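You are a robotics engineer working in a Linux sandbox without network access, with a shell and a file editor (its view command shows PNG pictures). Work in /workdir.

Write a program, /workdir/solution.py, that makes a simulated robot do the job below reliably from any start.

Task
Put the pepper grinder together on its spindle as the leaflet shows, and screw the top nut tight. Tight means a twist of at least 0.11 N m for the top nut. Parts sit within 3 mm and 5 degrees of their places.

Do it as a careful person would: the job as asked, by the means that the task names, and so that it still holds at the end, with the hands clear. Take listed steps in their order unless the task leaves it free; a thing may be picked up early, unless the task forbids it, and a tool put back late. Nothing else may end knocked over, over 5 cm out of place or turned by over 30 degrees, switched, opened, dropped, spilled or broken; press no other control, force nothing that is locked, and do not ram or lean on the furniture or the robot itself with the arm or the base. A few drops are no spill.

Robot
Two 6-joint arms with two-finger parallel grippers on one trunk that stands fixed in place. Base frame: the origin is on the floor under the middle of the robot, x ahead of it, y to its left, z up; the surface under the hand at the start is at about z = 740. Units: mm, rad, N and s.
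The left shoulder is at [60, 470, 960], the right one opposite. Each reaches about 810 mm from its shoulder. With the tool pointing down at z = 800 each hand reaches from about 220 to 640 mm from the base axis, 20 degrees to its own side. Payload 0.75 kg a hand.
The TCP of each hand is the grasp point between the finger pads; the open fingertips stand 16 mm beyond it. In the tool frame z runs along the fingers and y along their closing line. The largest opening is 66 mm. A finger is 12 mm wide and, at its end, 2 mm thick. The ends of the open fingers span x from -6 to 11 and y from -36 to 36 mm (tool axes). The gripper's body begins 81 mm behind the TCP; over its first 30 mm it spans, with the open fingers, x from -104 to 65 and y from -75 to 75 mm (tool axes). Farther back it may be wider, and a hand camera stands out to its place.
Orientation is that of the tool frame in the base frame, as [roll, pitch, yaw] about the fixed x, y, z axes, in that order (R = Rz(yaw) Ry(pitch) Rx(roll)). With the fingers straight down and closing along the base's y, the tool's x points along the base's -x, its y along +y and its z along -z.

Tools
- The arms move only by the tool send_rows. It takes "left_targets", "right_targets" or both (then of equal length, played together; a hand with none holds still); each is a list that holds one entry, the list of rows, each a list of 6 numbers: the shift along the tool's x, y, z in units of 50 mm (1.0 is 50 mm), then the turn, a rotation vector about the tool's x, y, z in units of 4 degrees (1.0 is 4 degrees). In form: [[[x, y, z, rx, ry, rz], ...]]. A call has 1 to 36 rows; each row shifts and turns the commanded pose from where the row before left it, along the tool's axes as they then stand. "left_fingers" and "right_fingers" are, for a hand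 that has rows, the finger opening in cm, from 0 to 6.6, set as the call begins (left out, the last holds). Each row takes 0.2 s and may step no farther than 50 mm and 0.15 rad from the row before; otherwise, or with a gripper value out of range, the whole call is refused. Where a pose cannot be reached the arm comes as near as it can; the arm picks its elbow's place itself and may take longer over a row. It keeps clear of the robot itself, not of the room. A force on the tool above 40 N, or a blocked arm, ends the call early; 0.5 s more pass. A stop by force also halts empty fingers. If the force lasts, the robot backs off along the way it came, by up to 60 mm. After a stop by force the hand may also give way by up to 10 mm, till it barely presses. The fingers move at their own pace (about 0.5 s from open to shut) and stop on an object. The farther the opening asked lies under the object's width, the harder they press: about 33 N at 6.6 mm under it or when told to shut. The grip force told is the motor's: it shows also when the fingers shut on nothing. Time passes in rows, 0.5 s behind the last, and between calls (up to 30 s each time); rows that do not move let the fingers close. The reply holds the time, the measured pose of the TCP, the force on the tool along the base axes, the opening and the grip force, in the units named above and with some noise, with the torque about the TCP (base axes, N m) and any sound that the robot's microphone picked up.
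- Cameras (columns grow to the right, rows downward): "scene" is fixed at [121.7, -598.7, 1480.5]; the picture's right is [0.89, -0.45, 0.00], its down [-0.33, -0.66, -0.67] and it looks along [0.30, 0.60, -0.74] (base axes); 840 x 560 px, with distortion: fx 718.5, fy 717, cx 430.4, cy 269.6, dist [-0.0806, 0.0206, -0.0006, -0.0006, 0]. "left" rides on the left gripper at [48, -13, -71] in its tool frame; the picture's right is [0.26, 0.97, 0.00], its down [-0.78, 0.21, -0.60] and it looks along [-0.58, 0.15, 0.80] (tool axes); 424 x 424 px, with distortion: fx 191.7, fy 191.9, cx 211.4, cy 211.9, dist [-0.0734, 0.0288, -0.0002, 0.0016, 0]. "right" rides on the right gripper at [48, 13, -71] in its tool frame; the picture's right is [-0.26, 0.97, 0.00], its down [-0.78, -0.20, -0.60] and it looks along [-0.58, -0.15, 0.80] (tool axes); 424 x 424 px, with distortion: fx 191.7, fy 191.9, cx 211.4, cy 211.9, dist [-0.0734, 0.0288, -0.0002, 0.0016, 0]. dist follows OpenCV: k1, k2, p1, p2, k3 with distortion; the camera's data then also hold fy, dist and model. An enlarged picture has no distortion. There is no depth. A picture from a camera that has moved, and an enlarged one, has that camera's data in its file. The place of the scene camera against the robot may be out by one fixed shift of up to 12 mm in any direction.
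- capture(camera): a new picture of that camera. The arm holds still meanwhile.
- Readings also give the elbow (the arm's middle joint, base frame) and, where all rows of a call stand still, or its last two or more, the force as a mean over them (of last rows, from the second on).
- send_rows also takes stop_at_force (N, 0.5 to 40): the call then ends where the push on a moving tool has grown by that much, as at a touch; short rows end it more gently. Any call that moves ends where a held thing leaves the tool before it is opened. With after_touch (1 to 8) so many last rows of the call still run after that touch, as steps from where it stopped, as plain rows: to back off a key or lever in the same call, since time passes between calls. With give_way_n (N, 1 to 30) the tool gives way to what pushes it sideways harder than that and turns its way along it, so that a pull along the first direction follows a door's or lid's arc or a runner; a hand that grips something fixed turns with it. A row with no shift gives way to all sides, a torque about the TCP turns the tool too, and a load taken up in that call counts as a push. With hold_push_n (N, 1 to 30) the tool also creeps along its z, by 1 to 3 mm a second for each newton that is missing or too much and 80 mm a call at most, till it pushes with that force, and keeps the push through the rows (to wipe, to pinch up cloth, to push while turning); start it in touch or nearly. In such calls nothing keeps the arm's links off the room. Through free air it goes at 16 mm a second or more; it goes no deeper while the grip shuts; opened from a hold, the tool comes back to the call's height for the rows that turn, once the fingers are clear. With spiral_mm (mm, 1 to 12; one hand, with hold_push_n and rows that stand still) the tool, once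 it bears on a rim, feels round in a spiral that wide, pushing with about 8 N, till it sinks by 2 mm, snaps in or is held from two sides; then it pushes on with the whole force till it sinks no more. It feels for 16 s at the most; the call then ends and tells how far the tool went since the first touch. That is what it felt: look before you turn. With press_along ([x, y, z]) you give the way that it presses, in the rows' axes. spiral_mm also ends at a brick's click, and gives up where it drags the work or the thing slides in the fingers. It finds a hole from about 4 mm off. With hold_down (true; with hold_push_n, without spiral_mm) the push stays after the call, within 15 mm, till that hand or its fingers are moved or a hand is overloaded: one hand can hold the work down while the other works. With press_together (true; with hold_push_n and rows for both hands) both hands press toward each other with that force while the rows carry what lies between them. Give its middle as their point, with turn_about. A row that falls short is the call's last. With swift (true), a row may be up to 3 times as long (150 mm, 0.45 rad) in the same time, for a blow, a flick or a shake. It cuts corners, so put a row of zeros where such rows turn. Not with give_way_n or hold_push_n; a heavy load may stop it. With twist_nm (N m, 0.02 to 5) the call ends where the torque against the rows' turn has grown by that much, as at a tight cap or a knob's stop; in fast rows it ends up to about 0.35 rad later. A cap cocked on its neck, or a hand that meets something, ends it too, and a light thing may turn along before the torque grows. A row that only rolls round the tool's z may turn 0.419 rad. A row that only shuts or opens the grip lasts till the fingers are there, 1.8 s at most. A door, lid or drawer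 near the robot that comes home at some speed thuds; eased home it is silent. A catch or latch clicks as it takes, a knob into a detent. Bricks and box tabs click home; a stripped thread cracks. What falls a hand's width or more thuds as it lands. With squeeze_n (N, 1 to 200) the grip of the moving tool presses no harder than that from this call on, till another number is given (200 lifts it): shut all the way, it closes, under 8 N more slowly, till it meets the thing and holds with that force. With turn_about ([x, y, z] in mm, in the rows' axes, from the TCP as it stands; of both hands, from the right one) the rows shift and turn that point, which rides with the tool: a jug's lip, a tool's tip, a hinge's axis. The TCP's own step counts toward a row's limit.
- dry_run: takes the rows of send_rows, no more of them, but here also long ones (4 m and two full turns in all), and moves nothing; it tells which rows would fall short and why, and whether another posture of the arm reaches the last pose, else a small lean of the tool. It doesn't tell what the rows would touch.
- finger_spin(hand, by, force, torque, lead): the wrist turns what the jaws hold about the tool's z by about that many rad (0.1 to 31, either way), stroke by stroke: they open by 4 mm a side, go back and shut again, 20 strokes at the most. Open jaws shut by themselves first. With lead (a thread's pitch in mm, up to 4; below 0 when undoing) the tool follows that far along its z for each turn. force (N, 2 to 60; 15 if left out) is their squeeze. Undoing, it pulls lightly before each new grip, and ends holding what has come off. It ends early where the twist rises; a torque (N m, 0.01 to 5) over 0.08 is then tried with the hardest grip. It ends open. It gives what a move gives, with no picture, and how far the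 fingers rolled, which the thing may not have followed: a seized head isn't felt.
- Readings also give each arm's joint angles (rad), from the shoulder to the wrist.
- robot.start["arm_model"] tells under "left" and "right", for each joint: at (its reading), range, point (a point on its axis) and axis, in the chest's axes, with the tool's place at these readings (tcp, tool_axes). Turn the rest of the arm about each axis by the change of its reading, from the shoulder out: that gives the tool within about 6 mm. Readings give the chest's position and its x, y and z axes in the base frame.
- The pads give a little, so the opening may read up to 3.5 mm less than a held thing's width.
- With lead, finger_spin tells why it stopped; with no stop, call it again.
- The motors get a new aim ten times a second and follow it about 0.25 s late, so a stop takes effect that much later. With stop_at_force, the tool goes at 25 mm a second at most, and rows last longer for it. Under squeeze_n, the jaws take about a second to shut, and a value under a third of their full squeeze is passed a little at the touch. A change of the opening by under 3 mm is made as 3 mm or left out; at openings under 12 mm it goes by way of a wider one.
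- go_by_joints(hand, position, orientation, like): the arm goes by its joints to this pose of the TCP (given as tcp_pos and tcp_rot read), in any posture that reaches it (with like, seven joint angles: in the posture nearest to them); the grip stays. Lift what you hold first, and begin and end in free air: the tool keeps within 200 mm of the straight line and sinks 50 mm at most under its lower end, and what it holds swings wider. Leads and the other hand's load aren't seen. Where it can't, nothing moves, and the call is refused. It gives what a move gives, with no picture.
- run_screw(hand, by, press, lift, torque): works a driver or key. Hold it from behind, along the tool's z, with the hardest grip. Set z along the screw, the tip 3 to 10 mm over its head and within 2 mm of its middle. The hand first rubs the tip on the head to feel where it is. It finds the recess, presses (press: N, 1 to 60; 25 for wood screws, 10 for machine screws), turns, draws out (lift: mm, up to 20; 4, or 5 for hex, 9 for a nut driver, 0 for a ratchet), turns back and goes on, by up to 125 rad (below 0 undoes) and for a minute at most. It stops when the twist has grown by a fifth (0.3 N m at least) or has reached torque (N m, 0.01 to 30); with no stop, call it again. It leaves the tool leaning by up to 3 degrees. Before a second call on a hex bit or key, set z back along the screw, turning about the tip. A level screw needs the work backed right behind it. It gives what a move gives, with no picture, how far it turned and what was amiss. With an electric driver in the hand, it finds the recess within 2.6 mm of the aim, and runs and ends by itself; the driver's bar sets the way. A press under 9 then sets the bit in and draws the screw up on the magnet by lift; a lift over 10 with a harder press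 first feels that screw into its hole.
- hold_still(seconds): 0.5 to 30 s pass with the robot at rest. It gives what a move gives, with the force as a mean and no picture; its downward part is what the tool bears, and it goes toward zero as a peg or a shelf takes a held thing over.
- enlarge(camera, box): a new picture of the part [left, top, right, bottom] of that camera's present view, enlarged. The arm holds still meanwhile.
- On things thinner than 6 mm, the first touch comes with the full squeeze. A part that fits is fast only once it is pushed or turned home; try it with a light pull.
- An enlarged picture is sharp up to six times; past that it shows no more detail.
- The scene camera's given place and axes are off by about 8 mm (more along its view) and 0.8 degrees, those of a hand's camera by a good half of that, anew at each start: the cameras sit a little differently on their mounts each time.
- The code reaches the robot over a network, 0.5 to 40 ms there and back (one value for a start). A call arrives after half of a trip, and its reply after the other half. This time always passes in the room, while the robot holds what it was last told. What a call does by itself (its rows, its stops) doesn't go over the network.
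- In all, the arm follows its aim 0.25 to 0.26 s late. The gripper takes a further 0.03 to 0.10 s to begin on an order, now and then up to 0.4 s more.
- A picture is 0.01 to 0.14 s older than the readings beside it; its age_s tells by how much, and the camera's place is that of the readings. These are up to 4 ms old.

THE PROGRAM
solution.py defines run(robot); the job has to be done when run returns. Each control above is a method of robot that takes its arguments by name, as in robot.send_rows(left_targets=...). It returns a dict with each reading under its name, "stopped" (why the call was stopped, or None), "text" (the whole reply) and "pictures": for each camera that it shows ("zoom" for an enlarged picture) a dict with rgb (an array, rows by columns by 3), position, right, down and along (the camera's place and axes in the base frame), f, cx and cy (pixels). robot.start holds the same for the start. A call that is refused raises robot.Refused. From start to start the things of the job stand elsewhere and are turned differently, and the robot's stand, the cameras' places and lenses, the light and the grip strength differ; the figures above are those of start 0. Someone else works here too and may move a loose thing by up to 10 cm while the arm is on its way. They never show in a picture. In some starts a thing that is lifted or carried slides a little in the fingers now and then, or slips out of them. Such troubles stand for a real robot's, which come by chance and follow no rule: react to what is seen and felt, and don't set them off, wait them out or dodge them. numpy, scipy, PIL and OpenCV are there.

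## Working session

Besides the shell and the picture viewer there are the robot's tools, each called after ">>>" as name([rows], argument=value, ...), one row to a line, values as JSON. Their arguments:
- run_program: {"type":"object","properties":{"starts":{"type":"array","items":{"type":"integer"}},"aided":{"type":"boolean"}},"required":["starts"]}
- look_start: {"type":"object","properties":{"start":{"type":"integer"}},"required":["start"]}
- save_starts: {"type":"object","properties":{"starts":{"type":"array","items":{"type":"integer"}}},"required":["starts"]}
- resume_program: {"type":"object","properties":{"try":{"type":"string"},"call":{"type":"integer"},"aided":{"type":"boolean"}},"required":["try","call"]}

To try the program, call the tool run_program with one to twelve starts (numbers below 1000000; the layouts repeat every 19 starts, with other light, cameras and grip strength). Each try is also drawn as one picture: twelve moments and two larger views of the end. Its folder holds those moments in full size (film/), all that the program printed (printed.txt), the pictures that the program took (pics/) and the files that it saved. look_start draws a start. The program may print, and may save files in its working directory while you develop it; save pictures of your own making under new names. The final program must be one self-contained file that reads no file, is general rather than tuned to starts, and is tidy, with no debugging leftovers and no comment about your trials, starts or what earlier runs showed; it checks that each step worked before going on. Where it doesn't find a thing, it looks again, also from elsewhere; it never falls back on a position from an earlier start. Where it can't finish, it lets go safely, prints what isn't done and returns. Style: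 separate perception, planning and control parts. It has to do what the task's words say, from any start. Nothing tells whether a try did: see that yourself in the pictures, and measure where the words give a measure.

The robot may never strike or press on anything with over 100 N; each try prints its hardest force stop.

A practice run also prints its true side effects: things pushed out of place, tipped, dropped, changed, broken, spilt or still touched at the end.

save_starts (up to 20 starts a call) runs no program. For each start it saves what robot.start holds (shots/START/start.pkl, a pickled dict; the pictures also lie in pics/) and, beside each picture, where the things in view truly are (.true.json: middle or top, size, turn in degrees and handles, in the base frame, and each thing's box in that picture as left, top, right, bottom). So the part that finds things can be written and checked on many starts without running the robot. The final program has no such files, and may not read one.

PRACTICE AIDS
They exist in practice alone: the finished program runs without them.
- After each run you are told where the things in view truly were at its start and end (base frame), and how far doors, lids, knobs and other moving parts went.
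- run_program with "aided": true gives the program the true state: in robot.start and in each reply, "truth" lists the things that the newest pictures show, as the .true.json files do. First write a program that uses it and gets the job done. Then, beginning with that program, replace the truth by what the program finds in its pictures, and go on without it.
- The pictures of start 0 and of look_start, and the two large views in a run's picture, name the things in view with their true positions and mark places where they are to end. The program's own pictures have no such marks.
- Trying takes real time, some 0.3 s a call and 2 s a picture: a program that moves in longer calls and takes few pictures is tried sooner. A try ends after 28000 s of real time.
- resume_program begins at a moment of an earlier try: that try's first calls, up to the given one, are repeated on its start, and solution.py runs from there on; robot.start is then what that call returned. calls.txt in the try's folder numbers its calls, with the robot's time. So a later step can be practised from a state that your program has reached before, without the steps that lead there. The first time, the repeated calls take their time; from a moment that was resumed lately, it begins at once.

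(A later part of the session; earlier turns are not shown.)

```bash
cd /workdir && cat src/c_see.py
```

```text
# ======================================================================================
# Perception: pictures, and shapes fitted to their edges
# ======================================================================================

class Picture:
    """One picture of a hand's camera. Points are given in the camera's frame."""

    def __init__(self, data):
        self.rgb = np.asarray(data["rgb"], np.float32)
        self.size = np.array(self.rgb.shape[1::-1])
        self.focal = np.array([data["f"], data.get("fy", data["f"])])
        self.centre = np.array([data["cx"], data["cy"]])
        self.dist = np.array(data.get("dist", np.zeros(5)), float)
        axes = np.transpose([data["right"], data["down"], data["along"]])
        self.reported = pose(Rotation.from_matrix(axes).as_matrix(), data["position"])
        self.fields = {}

    def project(self, points):
        x, y = np.moveaxis(points[..., :2] / np.maximum(points[..., 2:], 1e-3), -1, 0)
        k1, k2, p1, p2 = self.dist[:4]
        square = np.minimum(x * x + y * y, 4.0)
        gain = 1 + k1 * square + k2 * square ** 2 + 2 * (p1 * y + p2 * x)
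        return np.stack([x * gain + p2 * square, y * gain + p1 * square], -1) * self.focal + self.centre

    def rays(self, pixels):
        flat = np.asarray((pixels - self.centre) / self.focal, float).reshape(-1, 1, 2)
        flat = cv2.undistortPoints(flat, np.eye(3), self.dist).reshape(np.shape(pixels))
        return unit(np.concatenate([flat, np.ones(flat.shape[:-1] + (1,))], -1))

    def follow(self, points, tangents):
        """For points on edges: their pixels, the edges' normals, and how far each mm moves them along these."""
        pixels = self.project(points)
        normals = unit(self.project(points + 0.05 * tangents) - pixels)[:, ::-1] * [1, -1]
        slopes = (self.project(points[:, None] + 0.01 * np.eye(3)) - pixels[:, None]) @ normals[..., None] / 0.01
        return pixels, normals, slopes[..., 0]

    def shows(self, pixels, border=2):
        return ((pixels >= border) & (pixels <= self.size - 1 - border)).all(-1)

    def at(self, image, pixels):
        column, row = np.moveaxis(np.clip(np.round(pixels), 0, self.size - 1).astype(int), -1, 0)
        return image[row, column]

    def edge_field(self, blur):
        """Strength (0 to 1) and doubled angle of the colour gradient, as complex numbers."""
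        if blur not in self.fields:
            smooth = np.log(cv2.GaussianBlur(self.rgb, (0, 0), blur) + 25)
            slope = (np.gradient(smooth, axis=1) + 1j * np.gradient(smooth, axis=0)) * float(np.hypot(blur, 1))
            self.fields[blur] = (slope ** 2).sum(-1) / ((np.abs(slope) ** 2).sum(-1) + EDGE_FLOOR ** 2)
        return self.fields[blur]

    def edges_across(self, pixels, normals, reach, blur):
        """Offsets and strengths (0 to 1) of the clearest edges along each normal."""
        smooth, step = cv2.GaussianBlur(self.rgb, (0, 0), blur), max(0.5, blur / 2)
        offsets = np.arange(-np.ceil(reach / step) - 2, np.ceil(reach / step) + 3) * step
        line = pixels[:, None] + offsets[:, None] * normals[:, None]
        aside = normals[:, None, ::-1] * [2 * blur, -2 * blur]
        colour = np.mean([cv2.remap(smooth, np.float32(line + k * aside), None, cv2.INTER_CUBIC,
                                    borderMode=cv2.BORDER_REPLICATE) for k in (-1, 0, 1)], 0)
        slope = np.linalg.norm(colour[:, 2:] - colour[:, :-2], axis=2) / (2 * step) * np.hypot(blur, 1)
        before, here, after = slope[:, :-2], slope[:, 1:-1], slope[:, 2:]
        found = offsets[2:-2] + step * np.clip((before - after) / np.minimum(2 * (before - 2 * here + after), -1e-9), -0.5, 0.5)
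        contrast = (here / (colour[:, 2:-2].mean(2) + 25)) ** 2
        strength = np.where((here > before) & (here >= after), contrast / (contrast + EDGE_FLOOR ** 2), 0)
        best = np.argsort(-strength, axis=1)[:, :5]
        return np.take_along_axis(found, best, 1), np.take_along_axis(strength, best, 1)


EDGE_FLOOR = 0.04
Outline = namedtuple("Outline", "points pixels normals slopes weights share")
Fit = namedtuple("Fit", "place score")


def outline(picture, solid, place, hidden):
    """The edges that the picture would show of the solid at this place, and their share of all."""
    scale = np.linalg.norm(place[:3, 3] + place[:3, 2] * solid.height / 2) / picture.focal[0]
    points, tangents, weights = solid.edges(inverse(place)[:3, 3], max(2 * scale, solid.radius / 12))
    points = transform(place, points)
    pixels, normals, slopes = picture.follow(points, tangents @ place[:3, :3].T)
    keep = picture.shows(pixels) & (points[:, 2] > 10) & ~hidden(points)
    return Outline(*(column[keep] for column in (points, pixels, normals, slopes, weights)), np.average(keep, weights=weights))


def slide(picture, solid, place, hidden, reach, scales=(1.0,)):
    """Move the place across the view by up to reach, and along it by the scales, to where its edges fit best."""
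    seen = outline(picture, solid, place, hidden)
    if len(seen.points) < 8:
        return place
    middle = seen.points.mean(0)
    pixel = picture.project(middle)
    span = reach * picture.focal[0] / np.linalg.norm(middle)
    step = max(1, int(span / 14))
    steps = np.arange(-np.ceil(span / step), np.ceil(span / step) + 1) * step
    shifts = np.stack(np.meshgrid(steps, steps), -1).reshape(-1, 2)
    wanted = seen.weights * (seen.normals @ [1, -1j]) ** 2 / seen.weights.sum()
    field = picture.edge_field(0.7 * step)
    scores = np.array([(picture.at(field, pixel + (seen.pixels - pixel) / scale + shifts[:, None]) @ wanted).real
                       for scale in scales]) - 0.05 * (shifts ** 2).sum(1) / span ** 2
    scale, shift = np.unravel_index(scores.argmax(), scores.shape)
    return shifted(place, picture.rays(pixel + shifts[shift]) * np.linalg.norm(middle) * scales[scale] - middle)


def refine(picture, solid, place, hidden, depth, tilt):
    """Settle the solid on the edges. depth and tilt tell how far these may be out."""
    pivot = solid.middle
    sight = unit(transform(place, pivot))
    along = np.outer(sight, sight)
    prior = np.zeros((6, 6))
    prior[:3, :3], prior[3:, 3:] = along / depth ** 2 + (np.eye(3) - along) / 20 ** 2, np.eye(3) / tilt ** 2
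    moved, score = np.zeros(6), 0.0
    for widths in ((2.0, 1.4, 1.0), (1.0, 0.7, 0.5)):
        middle, seen = transform(place, pivot), outline(picture, solid, place, hidden)
        if len(seen.points) < 8:
            return Fit(place, 0.0)
        coarse = max(1.0, 0.25 * picture.focal[0] / np.linalg.norm(middle) * widths[0] / 2)
        offsets, strengths = picture.edges_across(seen.pixels, seen.normals, 3 * widths[0] * coarse, 0.6 * coarse)
        slopes = np.c_[seen.slopes, np.cross(seen.points - middle, seen.slopes)] / coarse
        offsets, weights = offsets / coarse, seen.weights
        step = np.zeros(6)
        for width in np.repeat(widths, 3):
            misses = offsets - (slopes @ step)[:, None]
            match = strengths * np.exp(-0.5 * (misses / width) ** 2)
            total = match.sum(1) + 1e-9
            pull = 0.25 * weights * total / (total + 0.25) * np.sqrt(strengths.max(1)) / width ** 2
            information = (slopes.T * pull) @ slopes + prior
            step += np.linalg.solve(information, slopes.T @ (pull * (match * misses).sum(1) / total) - prior @ (moved + step))
        score = np.average(match.max(1), weights=weights) * min(1.0, seen.share / 0.35)
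        rotation = turn(step[3:]) @ place[:3, :3]
        place, moved = pose(rotation, middle + step[:3] - rotation @ pivot), moved + step
    return Fit(place, score)


# ======================================================================================
# Perception: finding parts on the table by their colours
# ======================================================================================

def colour_classes(picture):
    """Each pixel's class, judged against the wood of the table."""
    red, green, blue = np.moveaxis(np.log(cv2.GaussianBlur(picture.rgb, (0, 0), 0.6) + 12), -1, 0)
    warm, hue, light = red - blue, red - green - 0.43 * (red - blue), (red + green + blue) / 3
    wood = (warm > 0.25) & (warm < 0.55) & (np.abs(hue) < 0.07) & (light > 4.45)
    if wood.mean() < 0.01:
        return np.full(warm.shape, DARK)
    warm, hue, light = (feature - np.median(feature[wood]) for feature in (warm, hue, light))
    return np.select([(hue < -0.06) & (warm > 0), (hue > 0.03) & (warm > -0.25) & (light < -0.2),
                      (warm < -0.13) & (light < -0.35), warm < -0.13, light < -0.25],
                     [BRASS, BROWN, DARK, PALE, SHADE], WOOD)


def colour_matches(picture, classes, camera, solid, colours, rest, hidden, count):
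    """The places that best fit the solid to a patch of its colours, if it rests in the pose rest but elsewhere."""
    patch = np.isin(classes, colours)
    stride = 1 if solid.radius < 9 else 2
    pixels = np.argwhere(patch[::stride, ::stride])[:, ::-1] * stride
    if not len(pixels):
        return []
    sights = picture.rays(pixels)
    rays = sights @ camera[:3, :3].T
    axis = rest[:3, 2]
    ranges = (transform(rest, solid.middle)[2] - camera[2, 3]) / np.minimum(rays[:, 2], -1e-3)
    middles = camera[:3, 3] + rays * ranges[:, None]
    keep = (rays[:, 2] < -0.3) & within_work_area(middles) & ~hidden(sights * ranges[:, None])
    rays, ranges, middles = rays[keep], ranges[keep], middles[keep]
    across = unit(np.cross(rays, axis + 1e-6))[:, None]
    angle = np.arange(12)[:, None] * np.pi / 6
    outward = across * np.cos(angle) + np.cross(across, rays[:, None]) * np.sin(angle)
    rise = outward @ axis
    radial = outward - rise[..., None] * axis
    heights = solid.z - solid.height / 2
    corner = (np.linalg.norm(radial, axis=-1)[..., None] * solid.r + rise[..., None] * heights).argmax(-1)
    rim = unit(radial) * solid.r[corner][..., None] + axis * heights[corner][..., None]
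    margin = outward * (2.0 * ranges / picture.focal[0])[:, None, None]
    inner, outer, core = (picture.project(transform(inverse(camera), middles[:, None] + offset))
                          for offset in (0.72 * rim, 1.15 * rim + margin, 0.35 * rim))
    filled = 0.7 * picture.at(patch, inner).mean(1) + 0.3 * picture.at(patch, core).mean(1)
    around = picture.at(classes, outer)
    free = (0.5 * ~np.isin(around, np.setdiff1d(colours, SHADE)) + 0.5 * (around <= SHADE)).mean(1)
    scores = filled * free ** 2 * picture.shows(inner).all(1)
    found = []
    while len(found) < count and scores.max(initial=0) > 0.25:
        best = scores.argmax()
        found.append((scores[best], pose(rest[:3, :3], middles[best] - axis * solid.height / 2)))
        scores[np.linalg.norm(middles - middles[best], axis=1) < 1.5 * solid.radius + 5] = 0
    return found


def within_work_area(points):
    return (points[..., 0] > 150) & (points[..., 0] < 720) & (np.abs(points[..., 1]) < 540)


# ======================================================================================
# Perception: the fingers in the picture
# ======================================================================================

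FINGER_OUTLINE = np.array([(20.0, 28.3, -44.6), (7.2, 1.2, 18.8), (-3.0, 0.8, 17.7), (-29.2, 7.8, -56.4)])


def finger_corners(mount, opening):
    """The corners of both fingers' outlines in the camera's frame."""
    return np.array([transform(inverse(mount), (FINGER_OUTLINE + [0, opening / 2, 0]) * [1, side, 1]) for side in (-1, 1)])


def finger_shadow(mount, opening, margin):
    """A test for the points, in the camera's frame, that lie in line with a finger or within margin of it."""
    corners = finger_corners(mount, opening)
    normals = unit(np.cross(corners[:, :-1], corners[:, 1:]))
    normals *= np.sign(normals @ corners.mean(1)[..., None])
    return lambda points: (unit(points) @ normals.transpose(0, 2, 1) > -margin).all(-1).any(0)


def find_tcp(pictures, mount, opening):
    """Where the fingers' outlines put the TCP in the camera's frame. The changing background averages out."""
    picture = copy.copy(pictures[0])
    picture.rgb = np.mean([each.rgb for each in pictures], 0)
    corners = finger_corners(mount, opening)
    spans = np.array([(0.5, 0.97), (0.25, 0.75), (0.03, 0.5)])
    shares = np.linspace(*spans.T, 10)[:, None, :, None]
    points = (corners[:, :-1] + shares * np.diff(corners, axis=1)).reshape(-1, 3)
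    tangents = np.tile(unit(np.diff(corners, axis=1)).reshape(-1, 3), (10, 1))
    shift = np.zeros(3)
    for width in (5, 4, 3, 2, 1.5, 1, 0.7, 0.7):
        pixels, normals, slopes = picture.follow(points + shift, tangents)
        offsets, strengths = picture.edges_across(pixels, normals, 3 * width, 0.6)
        match = strengths ** 4 * np.exp(-0.5 * (offsets / width) ** 2)
        shift += np.linalg.solve((slopes.T * match.sum(1)) @ slopes + 0.1 * np.eye(3), slopes.T @ (match * offsets).sum(1))
    return inverse(mount)[:3, 3] + shift
```

```bash
cd /workdir && cat src/d_world.py
```

```text
# ======================================================================================
# Perception: where the arms, the cameras and the parts truly are
# ======================================================================================

class ArmModel:
    """An arm's geometry with its errors: six joint offsets, and the camera's shift and turn on its mount."""

    SPREAD = np.r_[np.radians([1.5, 1.5, 1.5, 4, 3, 4]), 5, 5, 5, np.radians([0.4, 0.4, 0.4])]

    def __init__(self, start, side):
        self.kinematics = Kinematics(start["arm_model"][side], np.array(start["chest position"]))
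        reading, camera = reported_pose(start, side), Picture(start["pictures"][side]).reported
        self.given_mount = pose((inverse(reading) @ camera)[:3, :3], [48.05, -12.7 * SIDES[side], -70.9])
        self.reading_offset = (camera @ inverse(self.given_mount) - reading)[:3, 3]
        self.errors = np.zeros(12)
        self.seen_tcp = None

    @property
    def mount(self):
        return pose(turn(self.errors[9:]) @ self.given_mount[:3, :3], self.given_mount[:3, 3] + self.errors[6:9])

    def tcp_miss(self):
        return np.zeros(3) if self.seen_tcp is None else transform(self.mount, self.seen_tcp)

    def tool(self, motor_angles):
        return self.kinematics.tool(motor_angles + self.errors[:6])

    def motor_angles(self, tool):
        return self.kinematics.angles(tool) - self.errors[:6]


class View:
    """What a hand's camera sees from where the hand stands now. Places are in the base frame."""

    def __init__(self, robot, side, model, opening):
        self.robot, self.side, self.model, self.opening = robot, side, model, opening
        self.wide = Picture(robot.capture(camera=side)["pictures"][side])
        self.angles = model.kinematics.angles(self.wide.reported @ inverse(model.given_mount))
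        self.classes = colour_classes(self.wide)
        self.zooms = []

    @property
    def tool(self):
        return self.model.tool(self.angles)

    @property
    def camera(self):
        return self.tool @ self.model.mount

    def fingers(self, margin=0.02):
        return finger_shadow(self.model.mount, self.opening, margin)

    def zoom(self, points):
        """An enlarged picture of these points of the camera's frame."""
        pixels = np.clip(self.wide.project(points), 0, self.wide.size - 1)
        half = np.clip(np.ptp(pixels, axis=0).max() / 2 + 8, 35, self.wide.size.min() / 2 - 1)
        for size, picture in self.zooms:
            if size < 1.3 * half and picture.shows(picture.project(points), 12).all():
                return picture
        middle = np.clip((pixels.min(0) + pixels.max(0)) / 2, half, self.wide.size - 1 - half)
        box = [int(edge) for edge in (*(middle - half), *(middle + half))]
        self.zooms.append((half, Picture(self.robot.enlarge(camera=self.side, box=box)["pictures"]["zoom"])))
        return self.zooms[-1][1]

    def locate(self, solid, place, reach, others=(), depth=2.0, tilt=0.004):
        """Fit a solid that lies within reach of this place. others are the (solid, place) that may hide it."""
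        hidden = self.hidden_by(others)
        place = inverse(self.camera) @ place
        if reach > 3:
            place = self.level(slide(self.wide, solid, place, hidden, reach), place, solid)
        seen = outline(self.wide, solid, place, hidden).points
        if len(seen) < 8:
            return Fit(self.camera @ place, 0.0)
        zoom = self.zoom(seen)
        scales = 1 + np.linspace(-1, 1, 5) * depth / np.linalg.norm(seen.mean(0))
        fit = refine(zoom, solid, slide(zoom, solid, place, hidden, 2.5, scales), hidden, depth, tilt)
        return Fit(self.camera @ fit.place, fit.score)

    def level(self, place, before, solid):
        """Move a place that is seen from above along the line of sight to the height that it had before."""
        middle, old = (transform(each, solid.height / 2 * UP) for each in (place, before))
        up = self.camera[2, :3]
        if unit(middle) @ up > -0.35:
            return place
        return shifted(place, middle * np.clip((old - middle) @ up / (middle @ up), -0.1, 0.1))

    def hidden_by(self, others):
        """A test for the points of the camera's frame that the fingers or these (solid, place) hide."""
        fingers = self.fingers()
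        frames = [(solid, inverse(place) @ self.camera) for solid, place in others]
        return lambda points: np.any([fingers(points)] + [solid.hides(transform(frame, points), frame[:3, 3])
                                                          for solid, frame in frames], 0)

    def locate_among(self, solid, guesses, others=(), plausible=lambda place: True):
        """Fit a solid that is most likely at the first of these places, but may be at any."""
        fit = self.locate(solid, guesses[0], 2, others, tilt=0.02)
        if fit.score > SURE:
            return fit
        hidden, to_camera = self.hidden_by(others), inverse(self.camera)
        rough = [refine(self.wide, solid, slide(self.wide, solid, to_camera @ guess, hidden, 3), hidden, 2.0, 0.05)
                 for guess in guesses[1:]]
        places = [self.camera @ each.place for each in sorted(rough, key=lambda each: -each.score)]
        close = [self.locate(solid, place, 2, others, tilt=0.05) for place in list(filter(plausible, places))[:3]]
        return max([fit] + [each for each in close if each.score > fit.score + 0.05], key=lambda each: each.score)

    def locate_held(self, name, hold):
        """Fit a part between the pads, where it may have slid down and swung. The place is in the tool frame."""
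        pad, down, to_tool = pad_point(name), -self.tool[2, :3] * [1, 0, 1], inverse(self.tool)
        holds = [pose(turn([0, swing, 0]), pad + drop * down) @ shifted(hold, -pad)
                 for swing in np.arange(-0.5, 0.55, 0.1) for drop in np.arange(0, 22, 3.5)]
        fit = self.locate_among(shape(name), self.tool @ np.array([hold, *holds]),
                                plausible=lambda place: abs(grip_point(name, to_tool @ place)[1]) < 2.5)
        return Fit(to_tool @ fit.place, fit.score)

    def locate_threaded(self, name, seat, others):
        """Fit a part that is on the spindle: on its seat, or hanging anywhere over it."""
        rises = np.arange(0, SPINDLE_TOP - PARTS[name].seat, 4.0)
        fit = self.locate(SOLIDS[name], seat, 4, others)
        guesses = [fit.place] + [shifted(seat, rise * UP) for rise in rises]
        return self.locate_among(SOLIDS[name], guesses, others, lambda place: off_axis(place, seat) < 6)

    def search(self, wanted, doubt, known=()):
        """All parts seen on the table, as (name, fit in the camera's frame), but for the known (solid, place).
        wanted gives for each name the poses in which the part may rest. doubt is the share by which the
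        camera's aim and distances may be out."""
        camera, hidden = self.camera, self.fingers(0.02 + doubt / 2)
        scales = 1 + doubt * np.linspace(-2, 2, 5)
        rough = []
        for name, rests in wanted.items():
            solid = shape(name)
            matches = [(colour, place) for rest in rests for colour, place in colour_matches(
                self.wide, self.classes, camera, solid, PARTS[name].colours, rest, hidden, 4 + len(known))
                if not any(np.linalg.norm(transform(place, solid.middle)[:2] - transform(spot, other.middle)[:2])
                           < other.radius for other, spot in known)]
            for colour, place in sorted(matches, key=lambda match: -match[0])[:4 + len(rests)]:
                place = slide(self.wide, solid, inverse(camera) @ place, hidden, 3 + 0.3 * solid.radius, scales)
                fit = refine(self.wide, solid, place, hidden, doubt * np.linalg.norm(place[:3, 3]), doubt)
                if colour * fit.score > 0.36:
                    rough.append((name, solid, colour, fit.place))
        close = []
        for name, solid, colour, place in rough:
            zoom = self.zoom(transform(place, solid.shell()))
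            place = slide(zoom, solid, place, hidden, 2.5, 1 + doubt * np.linspace(-1.5, 1.5, 7))
            fit = refine(zoom, solid, place, hidden, doubt * np.linalg.norm(place[:3, 3]) / 2, doubt / 2)
            close.append((name, solid, fit._replace(score=fit.score * np.sqrt(colour))))
        self.zooms, self.wide.fields = [], {}
        found = []
        for name, solid, fit in sorted(close, key=lambda entry: -entry[2].score):
            sight = unit(transform(fit.place, UP * solid.height / 2))
            size = solid.radius / np.linalg.norm(fit.place[:3, 3])
            if fit.score > MIN_FIND and all(angle_between(sight, other) > 0.8 * max(size, big) for _, _, other, big in found):
                found.append((name, fit, sight, size))
        return [entry[:2] for entry in found]


MIN_FIND = 0.35

Sighting = namedtuple("Sighting", "side angles mark height point")


class Calibration:
    """Finds both arms' errors from sightings of marks: parts that stand still on the table."""

    def __init__(self, start):
        self.models = {side: ArmModel(start, side) for side in SIDES}
        self.marks, self.sightings = [], []

    def add_mark(self, position):
        self.marks.append(np.array(position[:2]))
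        return len(self.marks) - 1

    def add(self, view, mark, place, height):
        """Note that the point at this height on the axis of place (in the camera's frame) stands over the mark."""
        self.sightings.append(Sighting(view.side, view.angles, mark, height, transform(place, height * UP)))

    def misses(self, marks):
        """By how many standard deviations each sighting is out, in the camera's frame."""
        sides, angles, index, heights, seen = (np.array(column) for column in zip(*self.sightings))
        points = np.c_[marks[index], TABLE_Z + heights, np.ones(len(index))]
        expected = np.zeros_like(seen)
        for side, model in self.models.items():
            own = sides == side
            expected[own] = (inverse(model.tool(angles[own]) @ model.mount) @ points[own, :, None])[:, :3, 0]
        ranges = np.linalg.norm(expected, axis=1, keepdims=True)
        across = (unit(expected) - unit(seen)) * ranges / (0.2 + 0.001 * ranges)
        along = (ranges - np.linalg.norm(seen, axis=1, keepdims=True)) / (1.0 + 0.02 * ranges)
        return np.c_[across, along]

    def solve(self, tolerances=(1.5,)):
        """Fit errors and marks; sightings that are out by much more than the tolerance count for little."""
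        def unpack(values):
            for model, errors in zip(self.models.values(), values[:24].reshape(2, 12)):
                model.errors = errors * ArmModel.SPREAD
            return values[24:].reshape(-1, 2)

        def residuals(values, weights):
            sightings = self.misses(unpack(values)) * weights
            fingers = [model.tcp_miss() / 0.2 for model in self.models.values()]
            return np.r_[sightings.ravel(), np.ravel(fingers), values[:24], (values[24:] - before) / 100]

        before = np.ravel(self.marks)
        values = np.r_[np.ravel([model.errors / ArmModel.SPREAD for model in self.models.values()]), before]
        for tolerance in np.repeat(tolerances, 2):
            out = np.linalg.norm(self.misses(unpack(values)), axis=1, keepdims=True)
            weights = 1.5 / tolerance / np.sqrt(1 + (out / tolerance) ** 2)
            values = least_squares(residuals, values, args=(weights,), max_nfev=4, method="trf", x_scale="jac").x
        self.marks = list(unpack(values))


class World:
    """What is known of the table: the parts' places, what is on the spindle and where the leaflets begin."""

    def __init__(self, start):
        self.calibration = Calibration(start)
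        self.places, self.marks, self.stack = {}, {}, []
        self.last_seen = {}
        self.area, self.wall = None, None

    def bodies(self, *leave_out):
        """(solid, place) of all that stands on the table."""
        loose = [(SOLIDS[name], place) for name, place in self.places.items() if name not in leave_out]
        fitted = [(SOLIDS[name], self.seat(name)) for name in self.stack if name not in leave_out and "foot" in self.places]
        return loose + fitted

    def seat(self, name):
        return shifted(self.places["foot"], PARTS[name].seat * UP)

    def landmark(self):
        """The part by which the grinder is best seen from above."""
        return [name for name in ["foot"] + self.stack if SOLIDS[name].radius > 20][-1]

    def survey(self, looks):
        """Calibrate both arms and place the parts, from (view, what was found in it) of many looks."""
        finds = [(view, name, fit) for view, found in looks for name, fit in found]
        self.choose(finds, 45.0)
        self.calibration.solve((60, 20, 6, 1.5))
        for side, model in self.calibration.models.items():
            own = [view for view, _ in looks if view.side == side]
            model.seen_tcp = find_tcp([view.wide for view in own], model.mount, own[0].opening)
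        self.calibration.solve()
        self.choose(finds, 5.0)
        self.calibration.solve()
        self.places = {name: standing(self.calibration.marks[mark]) for name, mark in self.marks.items()}
        corners = np.vstack([transform(place, solid.shell()) for solid, place in self.bodies()])[:, :2]
        self.area = np.array([corners.min(0), corners.max(0)])
        self.wall = self.find_wall([view for view, _ in looks])

    def choose(self, finds, radius):
        """Give each name the spot on which most finds of it agree within radius."""
        calibration = self.calibration
        calibration.marks, calibration.sightings, self.marks = [], [], {}
        names, scores = np.array([name for _, name, _ in finds]), np.array([fit.score for _, _, fit in finds])
        spots = np.array([on_table(view.camera, transform(fit.place, mark_height(name) * UP), mark_height(name))
                          for view, name, fit in finds])
        near = np.linalg.norm(spots[:, None] - spots, axis=-1) < radius
        agree = near & (names[:, None] == names)
        taken = np.zeros(len(finds), bool)
        for best in np.argsort(-(agree @ scores)):
            name = str(names[best])
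            if name not in self.marks and not taken[best] and (agree[best].sum() > 1 or scores[best] > SURE):
                self.marks[name] = calibration.add_mark(spots[agree[best]].mean(0))
                taken |= np.linalg.norm(spots - spots[best], axis=1) < 12
                for view, _, fit in (finds[i] for i in np.flatnonzero(agree[best])):
                    calibration.add(view, self.marks[name], fit.place, mark_height(name))

    def find_wall(self, views):
        """The x at which the bare wood ends behind the parts."""
        (_, right), (far, left) = self.area
        xs = far + np.arange(0, 250, 3.0)
        points = np.stack(np.broadcast_arrays(xs[:, None], np.arange(right, left, 10.0), TABLE_Z), -1)
        wood, seen = np.zeros((2,) + points.shape[:2])
        for view in views:
            local = transform(inverse(view.camera), points.reshape(-1, 3))
            pixels = view.wide.project(local)
            shown = view.wide.shows(pixels) & (unit(local)[:, 2] > 0.6) & ~view.fingers(0.05)(local)
            seen += shown.reshape(seen.shape)
            wood += (shown & (view.wide.at(view.classes, pixels) <= SHADE)).reshape(seen.shape)
        ended = (wood < 0.4 * seen).mean(1) > 0.3
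        return xs[ended.argmax()] - 3 if ended.any() else xs[-1]

    def forget(self, name):
        """Note that a part is no longer at its place."""
        self.last_seen[name] = self.places.pop(name)[:2, 3]

    def next_part(self):
        """The part that goes onto the spindle next; None when all are on."""
        return next((name for name in list(PARTS)[1:] if name not in self.stack), None)

    def missing(self):
        return [name for name in PARTS if name not in self.places and name not in self.stack]

    def take_in(self, name, place):
        """Note where a part is seen on the spindle. True if that is on its seat, or for the nut on its way there."""
        seated = name == "nut" or place[2, 3] - self.seat(name)[2, 3] < SEAT_TOLERANCE
        if seated:
            self.stack.append(name)
        else:
            self.places[name] = place
        return seated

    def candidates(self, view, name):
        """Where the view shows a part that is missing."""
        mark = self.landmark() if name == "foot" else name
        lift = PARTS[mark].seat if name == "foot" else 0
        found = view.search({mark: [shifted(standing((0, 0)), lift * UP)]}, 0.015, self.bodies())
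        top = mark_height(mark)
        return [Fit(standing(on_table(view.camera, transform(fit.place, top * UP), lift + top)), fit.score) for _, fit in found]

    def gone(self, view):
        """The parts at whose places the view shows bare wood."""
        names = []
        for name, place in self.places.items():
            solid = shape(name)
            middle = UP * solid.height / 2
            points = transform(inverse(view.camera) @ place, middle + 0.7 * (solid.shell(count=8) - middle))
            pixels = view.wide.project(points)
            shown = view.wide.shows(pixels) & (unit(points)[:, 2] > 0.6) & ~view.fingers(0.05)(points)
            if shown.all() and (view.wide.at(view.classes, pixels) == WOOD).mean() > 0.8:
                names.append(name)
        return names


SURE = 0.6
SEAT_TOLERANCE = 3.8


def mark_height(name):
    return shape(name).height


def standing(spot):
    return pose(position=[spot[0], spot[1], TABLE_Z])


def off_axis(place, foot):
    return np.linalg.norm(place[:2, 3] - foot[:2, 3])


def on_table(camera, point, height):
    """x and y at which the ray to a point of the camera's frame is at this height over the table."""
    ray = camera[:3, :3] @ point
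    return (camera[:3, 3] + ray * (TABLE_Z + height - camera[2, 3]) / ray[2])[:2]


def crossing(sights):
    """The point that best fits these (eye, point): sharply across each line of sight, loosely along it."""
    weights = [np.eye(3) - 0.99 * np.outer(unit(point - eye), unit(point - eye)) for eye, point in sights]
    return np.linalg.solve(sum(weights), sum(weight @ point for weight, (_, point) in zip(weights, sights)))
```

```bash
cd /workdir && cat src/e_plan.py
```

```text
# ======================================================================================
# Planning
# ======================================================================================

FULL_OPENING = 66.0
MAX_REACH = 598.0
TRUNK_FRONT, TRUNK_TOP, STAND_RADIUS = 176.0, 845.0, 110.0
ROLL_SPAN = 2.6
YAWS = np.radians(np.arange(-180, 180, 10))
TILTS = np.radians([0, 10, 20, 30, 35])

STEADY_TILT, STEADY_HEIGHT, STEADY_APPROACH = np.radians(75), 72.0, 65.0
STEADY_PAD = np.array([2.0, 0.0, 3.0])

Grasp = namedtuple("Grasp", "cost side tool")


def box_points(*spans, step=10.0):
    """Points on the faces of a box."""
    axes = [np.linspace(low, high, int(np.ceil(abs(high - low) / step)) + 1) for low, high in spans]
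    points = np.stack(np.meshgrid(*axes), -1).reshape(-1, 3)
    return points[(points[..., None] == np.array(spans)).any((1, 2))]


def body_points(side):
    """The hand without its fingers, in the tool frame: rail, camera, bracket and wrist."""
    camera = -13 * SIDES[side]
    return np.vstack([box_points((-36, 16), (-75, 75), (-108, -81)),
                      box_points((16, 66), (camera - 11, camera + 11), (-92, -68)),
                      box_points((-106, -25), (-32, 32), (-152, -106), step=14),
                      box_points((-35, 35), (-35, 35), (-230, -108), step=18)])


def finger_points(opening):
    slices = []
    for z in np.arange(18.5, -82, -10):
        grown = min((18.5 - z) / 70, 1)
        slices.append(box_points((-5 - 30 * grown, 9 + 15 * grown), (0, 3 + 27 * grown), (z, z)))
    finger = np.vstack(slices) + [0, opening / 2, 0]
    return np.vstack([finger, finger * [1, -1, 1]])


def open_width(name):
    """The finger opening with which a part is approached and let go."""
    return min(FULL_OPENING, grip_width(name) + 20)


def grip_width(name):
    solid = SOLIDS[name]
    return 2 * solid.r[np.abs(solid.z - PARTS[name].grip) < 30].max()


def pad_point(name):
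    """Where a part is held, in the tool frame: mid-pad, but the nut on the wrist's axis."""
    return np.array([0.0 if name == "nut" else 2.0, 0.0, PARTS[name].pad])


def grip_point(name, place):
    return transform(place, PARTS[name].grip * UP)


def grip_poses(name, place, rotations):
    """The tool's poses, so turned, that have the part between the pads."""
    return pose(rotations, grip_point(name, place) - rotations @ pad_point(name))


def planned_hold(name, tilt):
    """A part's pose in the tool frame when the hand takes it with this tilt."""
    return inverse(grip_poses(name, np.eye(4), hand_turn(0, tilt)))


def upright_pose(hold, rotation, bottom):
    """The tool's pose, turned about like this, that holds the part upright with its bottom there."""
    rotation = turn_onto(rotation @ hold[:3, 2], UP) @ rotation
    return pose(rotation, bottom - rotation @ hold[:3, 3])


def upright_poses(hold, bottom):
    """Such poses for all yaws."""
    return shifted(pose(turn(YAWS[:, None] * UP)) @ upright_pose(hold, hand_turn(0, 0), np.zeros(3)), bottom)


def cheapest(grasps):
    return min(grasps, key=lambda grasp: grasp.cost)


def hover_height(name):
    """How far over its grip the hand looks at a part."""
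    return 40.0 if name == "foot" else max(40.0, SOLIDS[name].height - PARTS[name].grip + 35)


def steady_poses(foot, rotations):
    """The tool's poses, so turned, that have the waist of the fitted barrel between the pads."""
    return pose(rotations, transform(foot, STEADY_HEIGHT * UP) - rotations @ STEADY_PAD)


def backed_off(tools):
    return shifted(tools, -STEADY_APPROACH * tools[..., :3, 2])


def hardship(strain, room):
    """The cost of working with this strain and this much room; it rises steeply at the limits."""
    return strain ** 2 + 40 * np.maximum(strain - 0.85, 0) + 3 * np.maximum(1 - room / 28, 0) ** 2 + np.maximum(10 - room, 0)


class Planner:
    """Chooses arms, grips, spots and routes that can be reached and keep clear of things."""

    def __init__(self, world):
        self.world, self.models = world, world.calibration.models
        self.bodies = {side: body_points(side) for side in SIDES}
        self.shunned = {side: [] for side in SIDES}

    def shun(self, side, tool):
        """Prefer other poses from now on to those like this one, at which something went wrong."""
        self.shunned[side].append(tool)

    def strain(self, side, tools, easy_twist=1.0):
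        """How hard these poses are for the arm: 0 is easy, above 1 is not to be tried."""
        model = self.models[side]
        kinematics, angles = model.kinematics, model.motor_angles(tools)
        reach = np.linalg.norm(kinematics.wrist(tools) - kinematics.shoulder, axis=-1)
        spare = np.minimum(angles - kinematics.limits[:, 0], kinematics.limits[:, 1] - angles).min(-1)
        return np.max([(reach - MAX_REACH) / 50 + 1, (0.35 - spare) / 0.25, (0.6 - angles[..., 4]) / 0.35,
                       (np.abs(angles[..., 3]) - easy_twist) / 0.6, 0 * reach], 0)

    def posts(self, bodies):
        """Upright cylinders (x, y, radius, top) round these (solid, place)."""
        posts = []
        for solid, place in bodies:
            for piece in (BARE_FOOT, SPINDLE_END) if solid is SOLIDS["foot"] else (solid,):
                shell = transform(place, piece.shell(count=8))
                middle = (shell.min(0) + shell.max(0))[:2] / 2
                posts.append((*middle, np.linalg.norm(shell[:, :2] - middle, axis=1).max(), shell[:, 2].max()))
        return posts

    def room_to_trunk(self, side, tools, points):
        """How far the hand is, by the robot's own reckoning, from the trunk and the shoulders' stands."""
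        model = self.models[side]
        commands = shifted(model.kinematics.tool(model.motor_angles(tools)), -model.reading_offset)
        x, y, z = np.moveaxis(points @ commands[:, :3, :3].transpose(0, 2, 1) + commands[:, None, :3, 3], -1, 0)
        shoulder = np.abs(model.kinematics.shoulder)
        stands = np.hypot(x - shoulder[0], np.abs(y) - shoulder[1]) - STAND_RADIUS
        return np.minimum(np.maximum(x - TRUNK_FRONT, z - TRUNK_TOP), np.maximum(stands, z - shoulder[2])).min(1)

    def clearance(self, side, tools, opening, posts, load=np.zeros((0, 3))):
        """The least room that the hand, its load and the forearm have at each of these poses."""
        kinematics = self.models[side].kinematics
        own = np.vstack([self.bodies[side], finger_points(opening), load])
        points = own @ tools[:, :3, :3].transpose(0, 2, 1) + tools[:, None, :3, 3]
        elbows, wrists = kinematics.links(kinematics.angles(tools))[0], kinematics.wrist(tools)
        forearm = wrists[:, None] + np.linspace(0, 1, 12)[:, None] * (elbows - wrists)[:, None]
        room = points[:, :len(self.bodies[side]), 2].min(1) - TABLE_Z
        room = np.minimum(room, self.room_to_trunk(side, tools, own[::3]))
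        for cloud, thickness in ((points, 0), (forearm, 40)):
            x, y, z = np.moveaxis(cloud, -1, 0).astype(np.float32)
            recess = np.maximum(np.minimum(0.3 * (z - TABLE_Z), 0.7 * (LEAFLET_TOP - z)), 0)
            gaps = np.maximum(self.world.wall + recess - x, z - LEAFLET_TOP)
            for post_x, post_y, radius, top in posts:
                gaps = np.minimum(gaps, np.maximum(np.hypot(x - post_x, y - post_y) - radius, z - top))
            room = np.minimum(room, gaps.min(1) - thickness)
        return room

    def costs(self, side, tools, rises, opening, posts):
        """The cost of working at each pose and at these heights over it; infinite where that is not possible."""
        strain = np.max([self.strain(side, shifted(tools, rise * UP)) for rise in rises], 0)
        costs, able = np.full(len(tools), np.inf), strain <= 1
        strain = strain + 0.1 * np.abs(self.models[side].motor_angles(tools)[:, 5])
        if able.any():
            room = self.clearance(side, shifted(tools[able], min(rises) * UP), opening, posts)
            costs[able] = np.where(room > 7, strain[able] ** 2 + 3 * np.clip(1 - room / 28, 0, 1) ** 2, np.inf)
        for tool in self.shunned[side]:
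            near = np.linalg.norm(tools[:, :3, 3] - tool[:3, 3], axis=1) < 90
            costs += 2 * (near & (np.linalg.norm(tools[:, :3, :3] - tool[:3, :3], axis=(1, 2)) < 0.55))
        return costs

    def best(self, side, tools, rises, name, bodies):
        costs = self.costs(side, tools, rises, open_width(name), self.posts(bodies))
        return Grasp(costs.min(), side, tools[costs.argmin()])

    def on_table(self, side, name, hold, place, bodies):
        """The best pose of the hand that holds a part, so held, upright at this place."""
        return self.best(side, upright_poses(hold, place[:3, 3]), (0, hover_height(name)), name, bodies)

    def on_spindle(self, side, name, hold, foot, bodies):
        """The best pose of the hand that holds a part, so held, on the spindle's tip."""
        low = self.stop_height(side, name, hold) - SPINDLE_TOP
        return self.best(side, upright_poses(hold, foot[:3, 3] + SPINDLE_TOP * UP), (low, low / 2, 20), name, bodies)

    def stop_height(self, side, name, hold):
        """How high a part's bottom is over the table when the hand can follow it no farther down the spindle."""
        body = transform(inverse(hold), self.bodies[side])
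        overhead = body[np.hypot(body[:, 0], body[:, 1]) < 13, 2].min(initial=np.inf)
        return max(PARTS[name].seat + 2.0, SPINDLE_TOP + 6 - overhead)

    def fitting(self, name, place, foot, bodies):
        """The best grasp of a part at this place with which it can go onto the spindle."""
        grasps = []
        for side, tilt in itertools.product(SIDES, TILTS[:1] if name == "nut" else TILTS):
            hold = planned_hold(name, tilt)
            grasp = self.on_table(side, name, hold, place, bodies + [(SOLIDS["foot"], foot)])
            onward = self.on_spindle(side, name, hold, foot, bodies).cost if np.isfinite(grasp.cost) else 0
            grasps.append(grasp._replace(cost=grasp.cost + onward + abs(np.degrees(tilt) - PARTS[name].lean) / 30))
        return cheapest(grasps)

    def carrying(self, name, spot):
        """The best grasp of a part with which it can be stood on this spot."""
        grasps, bodies = [], self.world.bodies(name)
        for side, tilt in itertools.product(SIDES, TILTS):
            hold = planned_hold(name, tilt)
            grasp = self.on_table(side, name, hold, self.world.places[name], bodies)
            onward = self.on_table(side, name, hold, spot, bodies).cost if np.isfinite(grasp.cost) else 0
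            grasps.append(grasp._replace(cost=grasp.cost + onward))
        return cheapest(grasps)

    def steadying(self, side, foot):
        """The best grasp of the fitted barrel from the hand's own side."""
        tools = steady_poses(foot, hand_turn(-SIDES[side] * np.radians(np.arange(70, 140, 5)), STEADY_TILT))
        costs = np.max([hardship(self.strain(side, each, 1.8), self.clearance(side, each, FULL_OPENING, []))
                        for each in (tools, backed_off(tools))], 0)
        return Grasp(costs.min(), side, tools[costs.argmin()])

    def turning(self, side, foot):
        """The grasp of the nut on the spindle at the start of a stroke."""
        waist = np.arctan2(*(foot[:3, 3] - self.models[side].kinematics.shoulder)[1::-1])
        rotations = hand_turn(waist + ROLL_SPAN * np.linspace(1, -1, 9), 0)
        tools = grip_poses("nut", shifted(foot, PARTS["nut"].seat * UP), rotations)
        strain = self.strain(side, shifted(tools, hover_height("nut") * UP))
        return Grasp(hardship(strain, self.clearance(side, tools, open_width("nut"), [])).max(), side, tools[0])

    def tightening(self, foot):
        """The best grasps of the nut by one hand and of the barrel by the other."""
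        pairs = [(self.turning(side, foot), self.steadying(other, foot)) for side, other in itertools.permutations(SIDES)]
        return min(pairs, key=lambda pair: pair[0].cost + pair[1].cost)

    def room_at(self, name, spots):
        """How far the part would be from the nearest other thing at each of these spots."""
        gaps = [np.linalg.norm(spots - post[:2], axis=1) - post[2] for post in self.posts(self.world.bodies(name))]
        return np.min(gaps + [self.world.wall - spots[:, 0]], 0) - SOLIDS[name].radius

    def free_spots(self, name, count):
        """Roomy spots among the parts, near the middle between the arms, the best first."""
        radius = SOLIDS[name].radius
        (near, right), (far, left) = self.world.area + [[radius], [-radius]]
        spots = np.stack(np.meshgrid(np.arange(near, far, 8), np.arange(right, left, 8)), -1).reshape(-1, 2)
        room = self.room_at(name, spots)
        merit = np.minimum(room, 50) - 0.3 * np.maximum(spots[:, 0] - 320, 0) - 0.2 * np.abs(spots[:, 1])
        merit[room < 12] = -np.inf
        chosen = []
        while len(chosen) < count and np.isfinite(merit.max(initial=-np.inf)):
            chosen.append(spots[merit.argmax()])
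            merit[np.linalg.norm(spots - chosen[-1], axis=1) < 35] = -np.inf
        return [standing(spot) for spot in chosen]

    def job_cost(self, foot):
        """The cost of the rest of the job with the foot at this place; a part that needs a new grip counts high."""
        total = 2 * sum(grasp.cost for grasp in self.tightening(foot))
        names = [name for name in PARTS if name in self.world.places and name != "foot"]
        for index, name in enumerate(names):
            bodies = self.world.bodies("foot", *self.world.stack, *names[:index + 1])
            cost = self.fitting(name, self.world.places[name], foot, bodies).cost
            if np.isinf(cost):
                hold = planned_hold(name, np.radians(PARTS[name].lean))
                cost = 5 + min(100, *(self.on_spindle(side, name, hold, foot, bodies).cost for side in SIDES))
            total += cost
        return total

    def work_spot(self):
        """Where to move the foot and with which grasp; None if it stands well enough."""
        best, move = self.job_cost(self.world.places["foot"]) - 4, None
        for spot in self.free_spots("foot", 8):
            grasp = self.carrying("foot", spot)
            if grasp.cost < best:
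                cost = grasp.cost + self.job_cost(spot)
                if cost < best:
                    best, move = cost, (spot, grasp)
        return move

    def next_grasp(self, name, place):
        """The best grasp of a part at this place with which it can be fitted now."""
        world = self.world
        return self.fitting(name, place, world.places["foot"], world.bodies(name, "foot", *world.stack))

    def relay(self, name):
        """A spot from which the part can be fitted, and the grasp that takes it there."""
        options = [(spot, self.carrying(name, spot)) for spot in self.free_spots(name, 14)]
        costs = [grasp.cost + self.next_grasp(name, spot).cost for spot, grasp in options]
        if not np.isfinite(costs).any():
            raise Failure(f"no hand can bring the {PARTS[name].title} to the spindle")
        return options[np.argmin(costs)]

    def resting_spot(self, side, name, hold):
        """A spot on which this hand can stand the part that it holds: near where it came from and good to go on from."""
        world, home = self.world, standing(self.world.last_seen[name])
        spots = self.free_spots(name, 14) + [home] * bool(self.room_at(name, home[None, :2, 3]) > 5)
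        costs = [self.on_table(side, name, hold, spot, world.bodies()).cost + off_axis(spot, home) / 100
                 + (0 if name == "foot" or "foot" not in world.places else min(self.next_grasp(name, spot).cost, 5))
                 for spot in spots]
        if not np.isfinite(costs).any():
            raise Failure(f"there is no room to put the {PARTS[name].title} down")
        return spots[np.argmin(costs)]

    def lookouts(self, side, spot):
        """Poses, high over everything, from which the hand's camera sees this spot and what is round it."""
        yaws = np.radians(np.arange(-180, 180, 20))
        tools = pose(hand_turn(yaws, np.radians(15)), np.c_[spot - 60 * np.c_[np.cos(yaws), np.sin(yaws)], 0 * yaws + 960])
        costs, chosen = self.costs(side, tools, (0,), FULL_OPENING, []), []
        while np.isfinite(costs.min()) and len(chosen) < 3:
            chosen.append(tools[costs.argmin()])
            costs[np.cos(yaws - yaws[costs.argmin()]) > 0.6] = np.inf
        return chosen

    def tip_looks(self, side, name, hold, tool):
        """Two poses near this one, in which the held part is on the tip, from which the camera sees the tip past it."""
        model, solid = self.models[side], SOLIDS[name]
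        tip = transform(tool, hold[:3, 3])
        end = tip + np.array([(x, y, z) for x in (-5, 5) for y in (-5, 5) for z in (4, -15)])
        sideways, fingers = tool[:3, 1], finger_shadow(model.mount, grip_width(name), 0.04)
        shifts = np.array([up * UP + across * sideways + out * np.cross(sideways, UP) for up in (22, 30, 40, 55)
                           for across in (-40, -25, -12, 0, 12, 25, 40) for out in (-40, -20, 0, 15, 30, 45)])
        tools = shifted(tool, shifts)
        able = self.clearance(side, tools, grip_width(name), self.posts(self.world.bodies())) > 10
        for index in np.toolsnonzero(able):
            camera, part = tools[index] @ model.mount, inverse(tools[index] @ hold)
            seen = transform(inverse(camera), end)
            able[index] = not (fingers(seen).any() or (np.abs(seen[:, :2]) > 1.05 * seen[:, 2:]).any()
                               or solid.hides(transform(part, end), transform(part, camera[:3, 3])).any())
        if not able.any():
            raise Setback("the spindle's tip cannot be seen past it")
        tools = tools[able]
        costs = np.linalg.norm(shifts[able], axis=1) / 500 + 2 * np.maximum(self.strain(side, tools) - 1, 0)
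        sights = unit((tools @ model.mount)[:, :3, 3] - tip)
        merit = np.minimum(angle_between(sights[:, None], sights), 0.45) - 1.2 * costs - costs[:, None]
        return tools[list(np.unravel_index(merit.argmax(), merit.shape))]

    def heading(self, side, tool):
        """The hand's yaw, counted the way round that the wrist can turn."""
        waist = self.models[side].kinematics.angles(tool)[0]
        return waist + (np.arctan2(-tool[0, 1], tool[1, 1]) - waist + np.pi) % (2 * np.pi) - np.pi

    def leg(self, side, start, end, step):
        """Poses about step apart from start to end, drawn in where they lie beyond the arm's reach."""
        kinematics = self.models[side].kinematics
        swing = self.heading(side, end) - self.heading(side, start)
        turning = abs(swing) + angle_between(start[:3, 2], turn(-swing * UP) @ end[:3, 2])
        count = int(np.ceil(max(np.linalg.norm(end[:3, 3] - start[:3, 3]) / step, turning / 0.12, 1e-3)))
        shares = np.arange(1, count + 1) / count
        tools = between(start, pose(turn(-swing * UP) @ end[:3, :3], end[:3, 3]), shares)
        tools[:, :3, :3] = turn(shares[:, None] * swing * UP) @ tools[:, :3, :3]
        out = kinematics.wrist(tools) - kinematics.shoulder
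        level = np.linalg.norm(out[:, :2], axis=1)
        excess = np.maximum(level - np.sqrt(MAX_REACH ** 2 - out[:, 2] ** 2), 0)
        return shifted(tools, -excess[:, None] * unit(out * [1, 1, 0]))

    def swing(self, side, start, end):
        """Poses on the way on which all joints turn evenly from start to end."""
        kinematics = self.models[side].kinematics
        first, last = kinematics.angles(start), kinematics.angles(end)
        return kinematics.tool(np.linspace(first, last, int(np.abs(last - first).max() / 0.08) + 2)[1:])

    def route(self, side, start, goal, opening, step, load=np.zeros((0, 3))):
        """The lowest way from start to goal that keeps clear, or else the clearest one."""
        posts, options = self.posts(self.world.bodies()), []
        ends = self.clearance(side, np.array([start, goal]), opening, posts, load).min()
        for back, height in itertools.product((0, 70), (0, 810, 870, 910, 950, 1000, 1060)):
            rise, fall = (shifted(end, max(height - end[2, 3], 0) * UP) for end in (start, goal))
            across = self.leg(side, rise, fall, 10)
            stations = [start, rise, shifted(across[len(across) // 2], [-back, 0, 0]), fall, goal]
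            tools = np.vstack([self.leg(side, a, b, step) for a, b in zip(stations, stations[1:])
                               if not np.allclose(a, b)] or [goal[None]])
            room = min(self.clearance(side, tools, opening, posts, load).min(), 25, ends)
            options.append((room - 10 * max(self.strain(side, tools).max() - 1.4, 0), tools))
            if options[-1][0] >= min(25, ends) - 1:
                break
        room, tools = max(options, key=lambda option: option[0])
        if room < min(3, ends - 5):
            raise Failure(f"the {side} hand has no clear way")
        return tools
```

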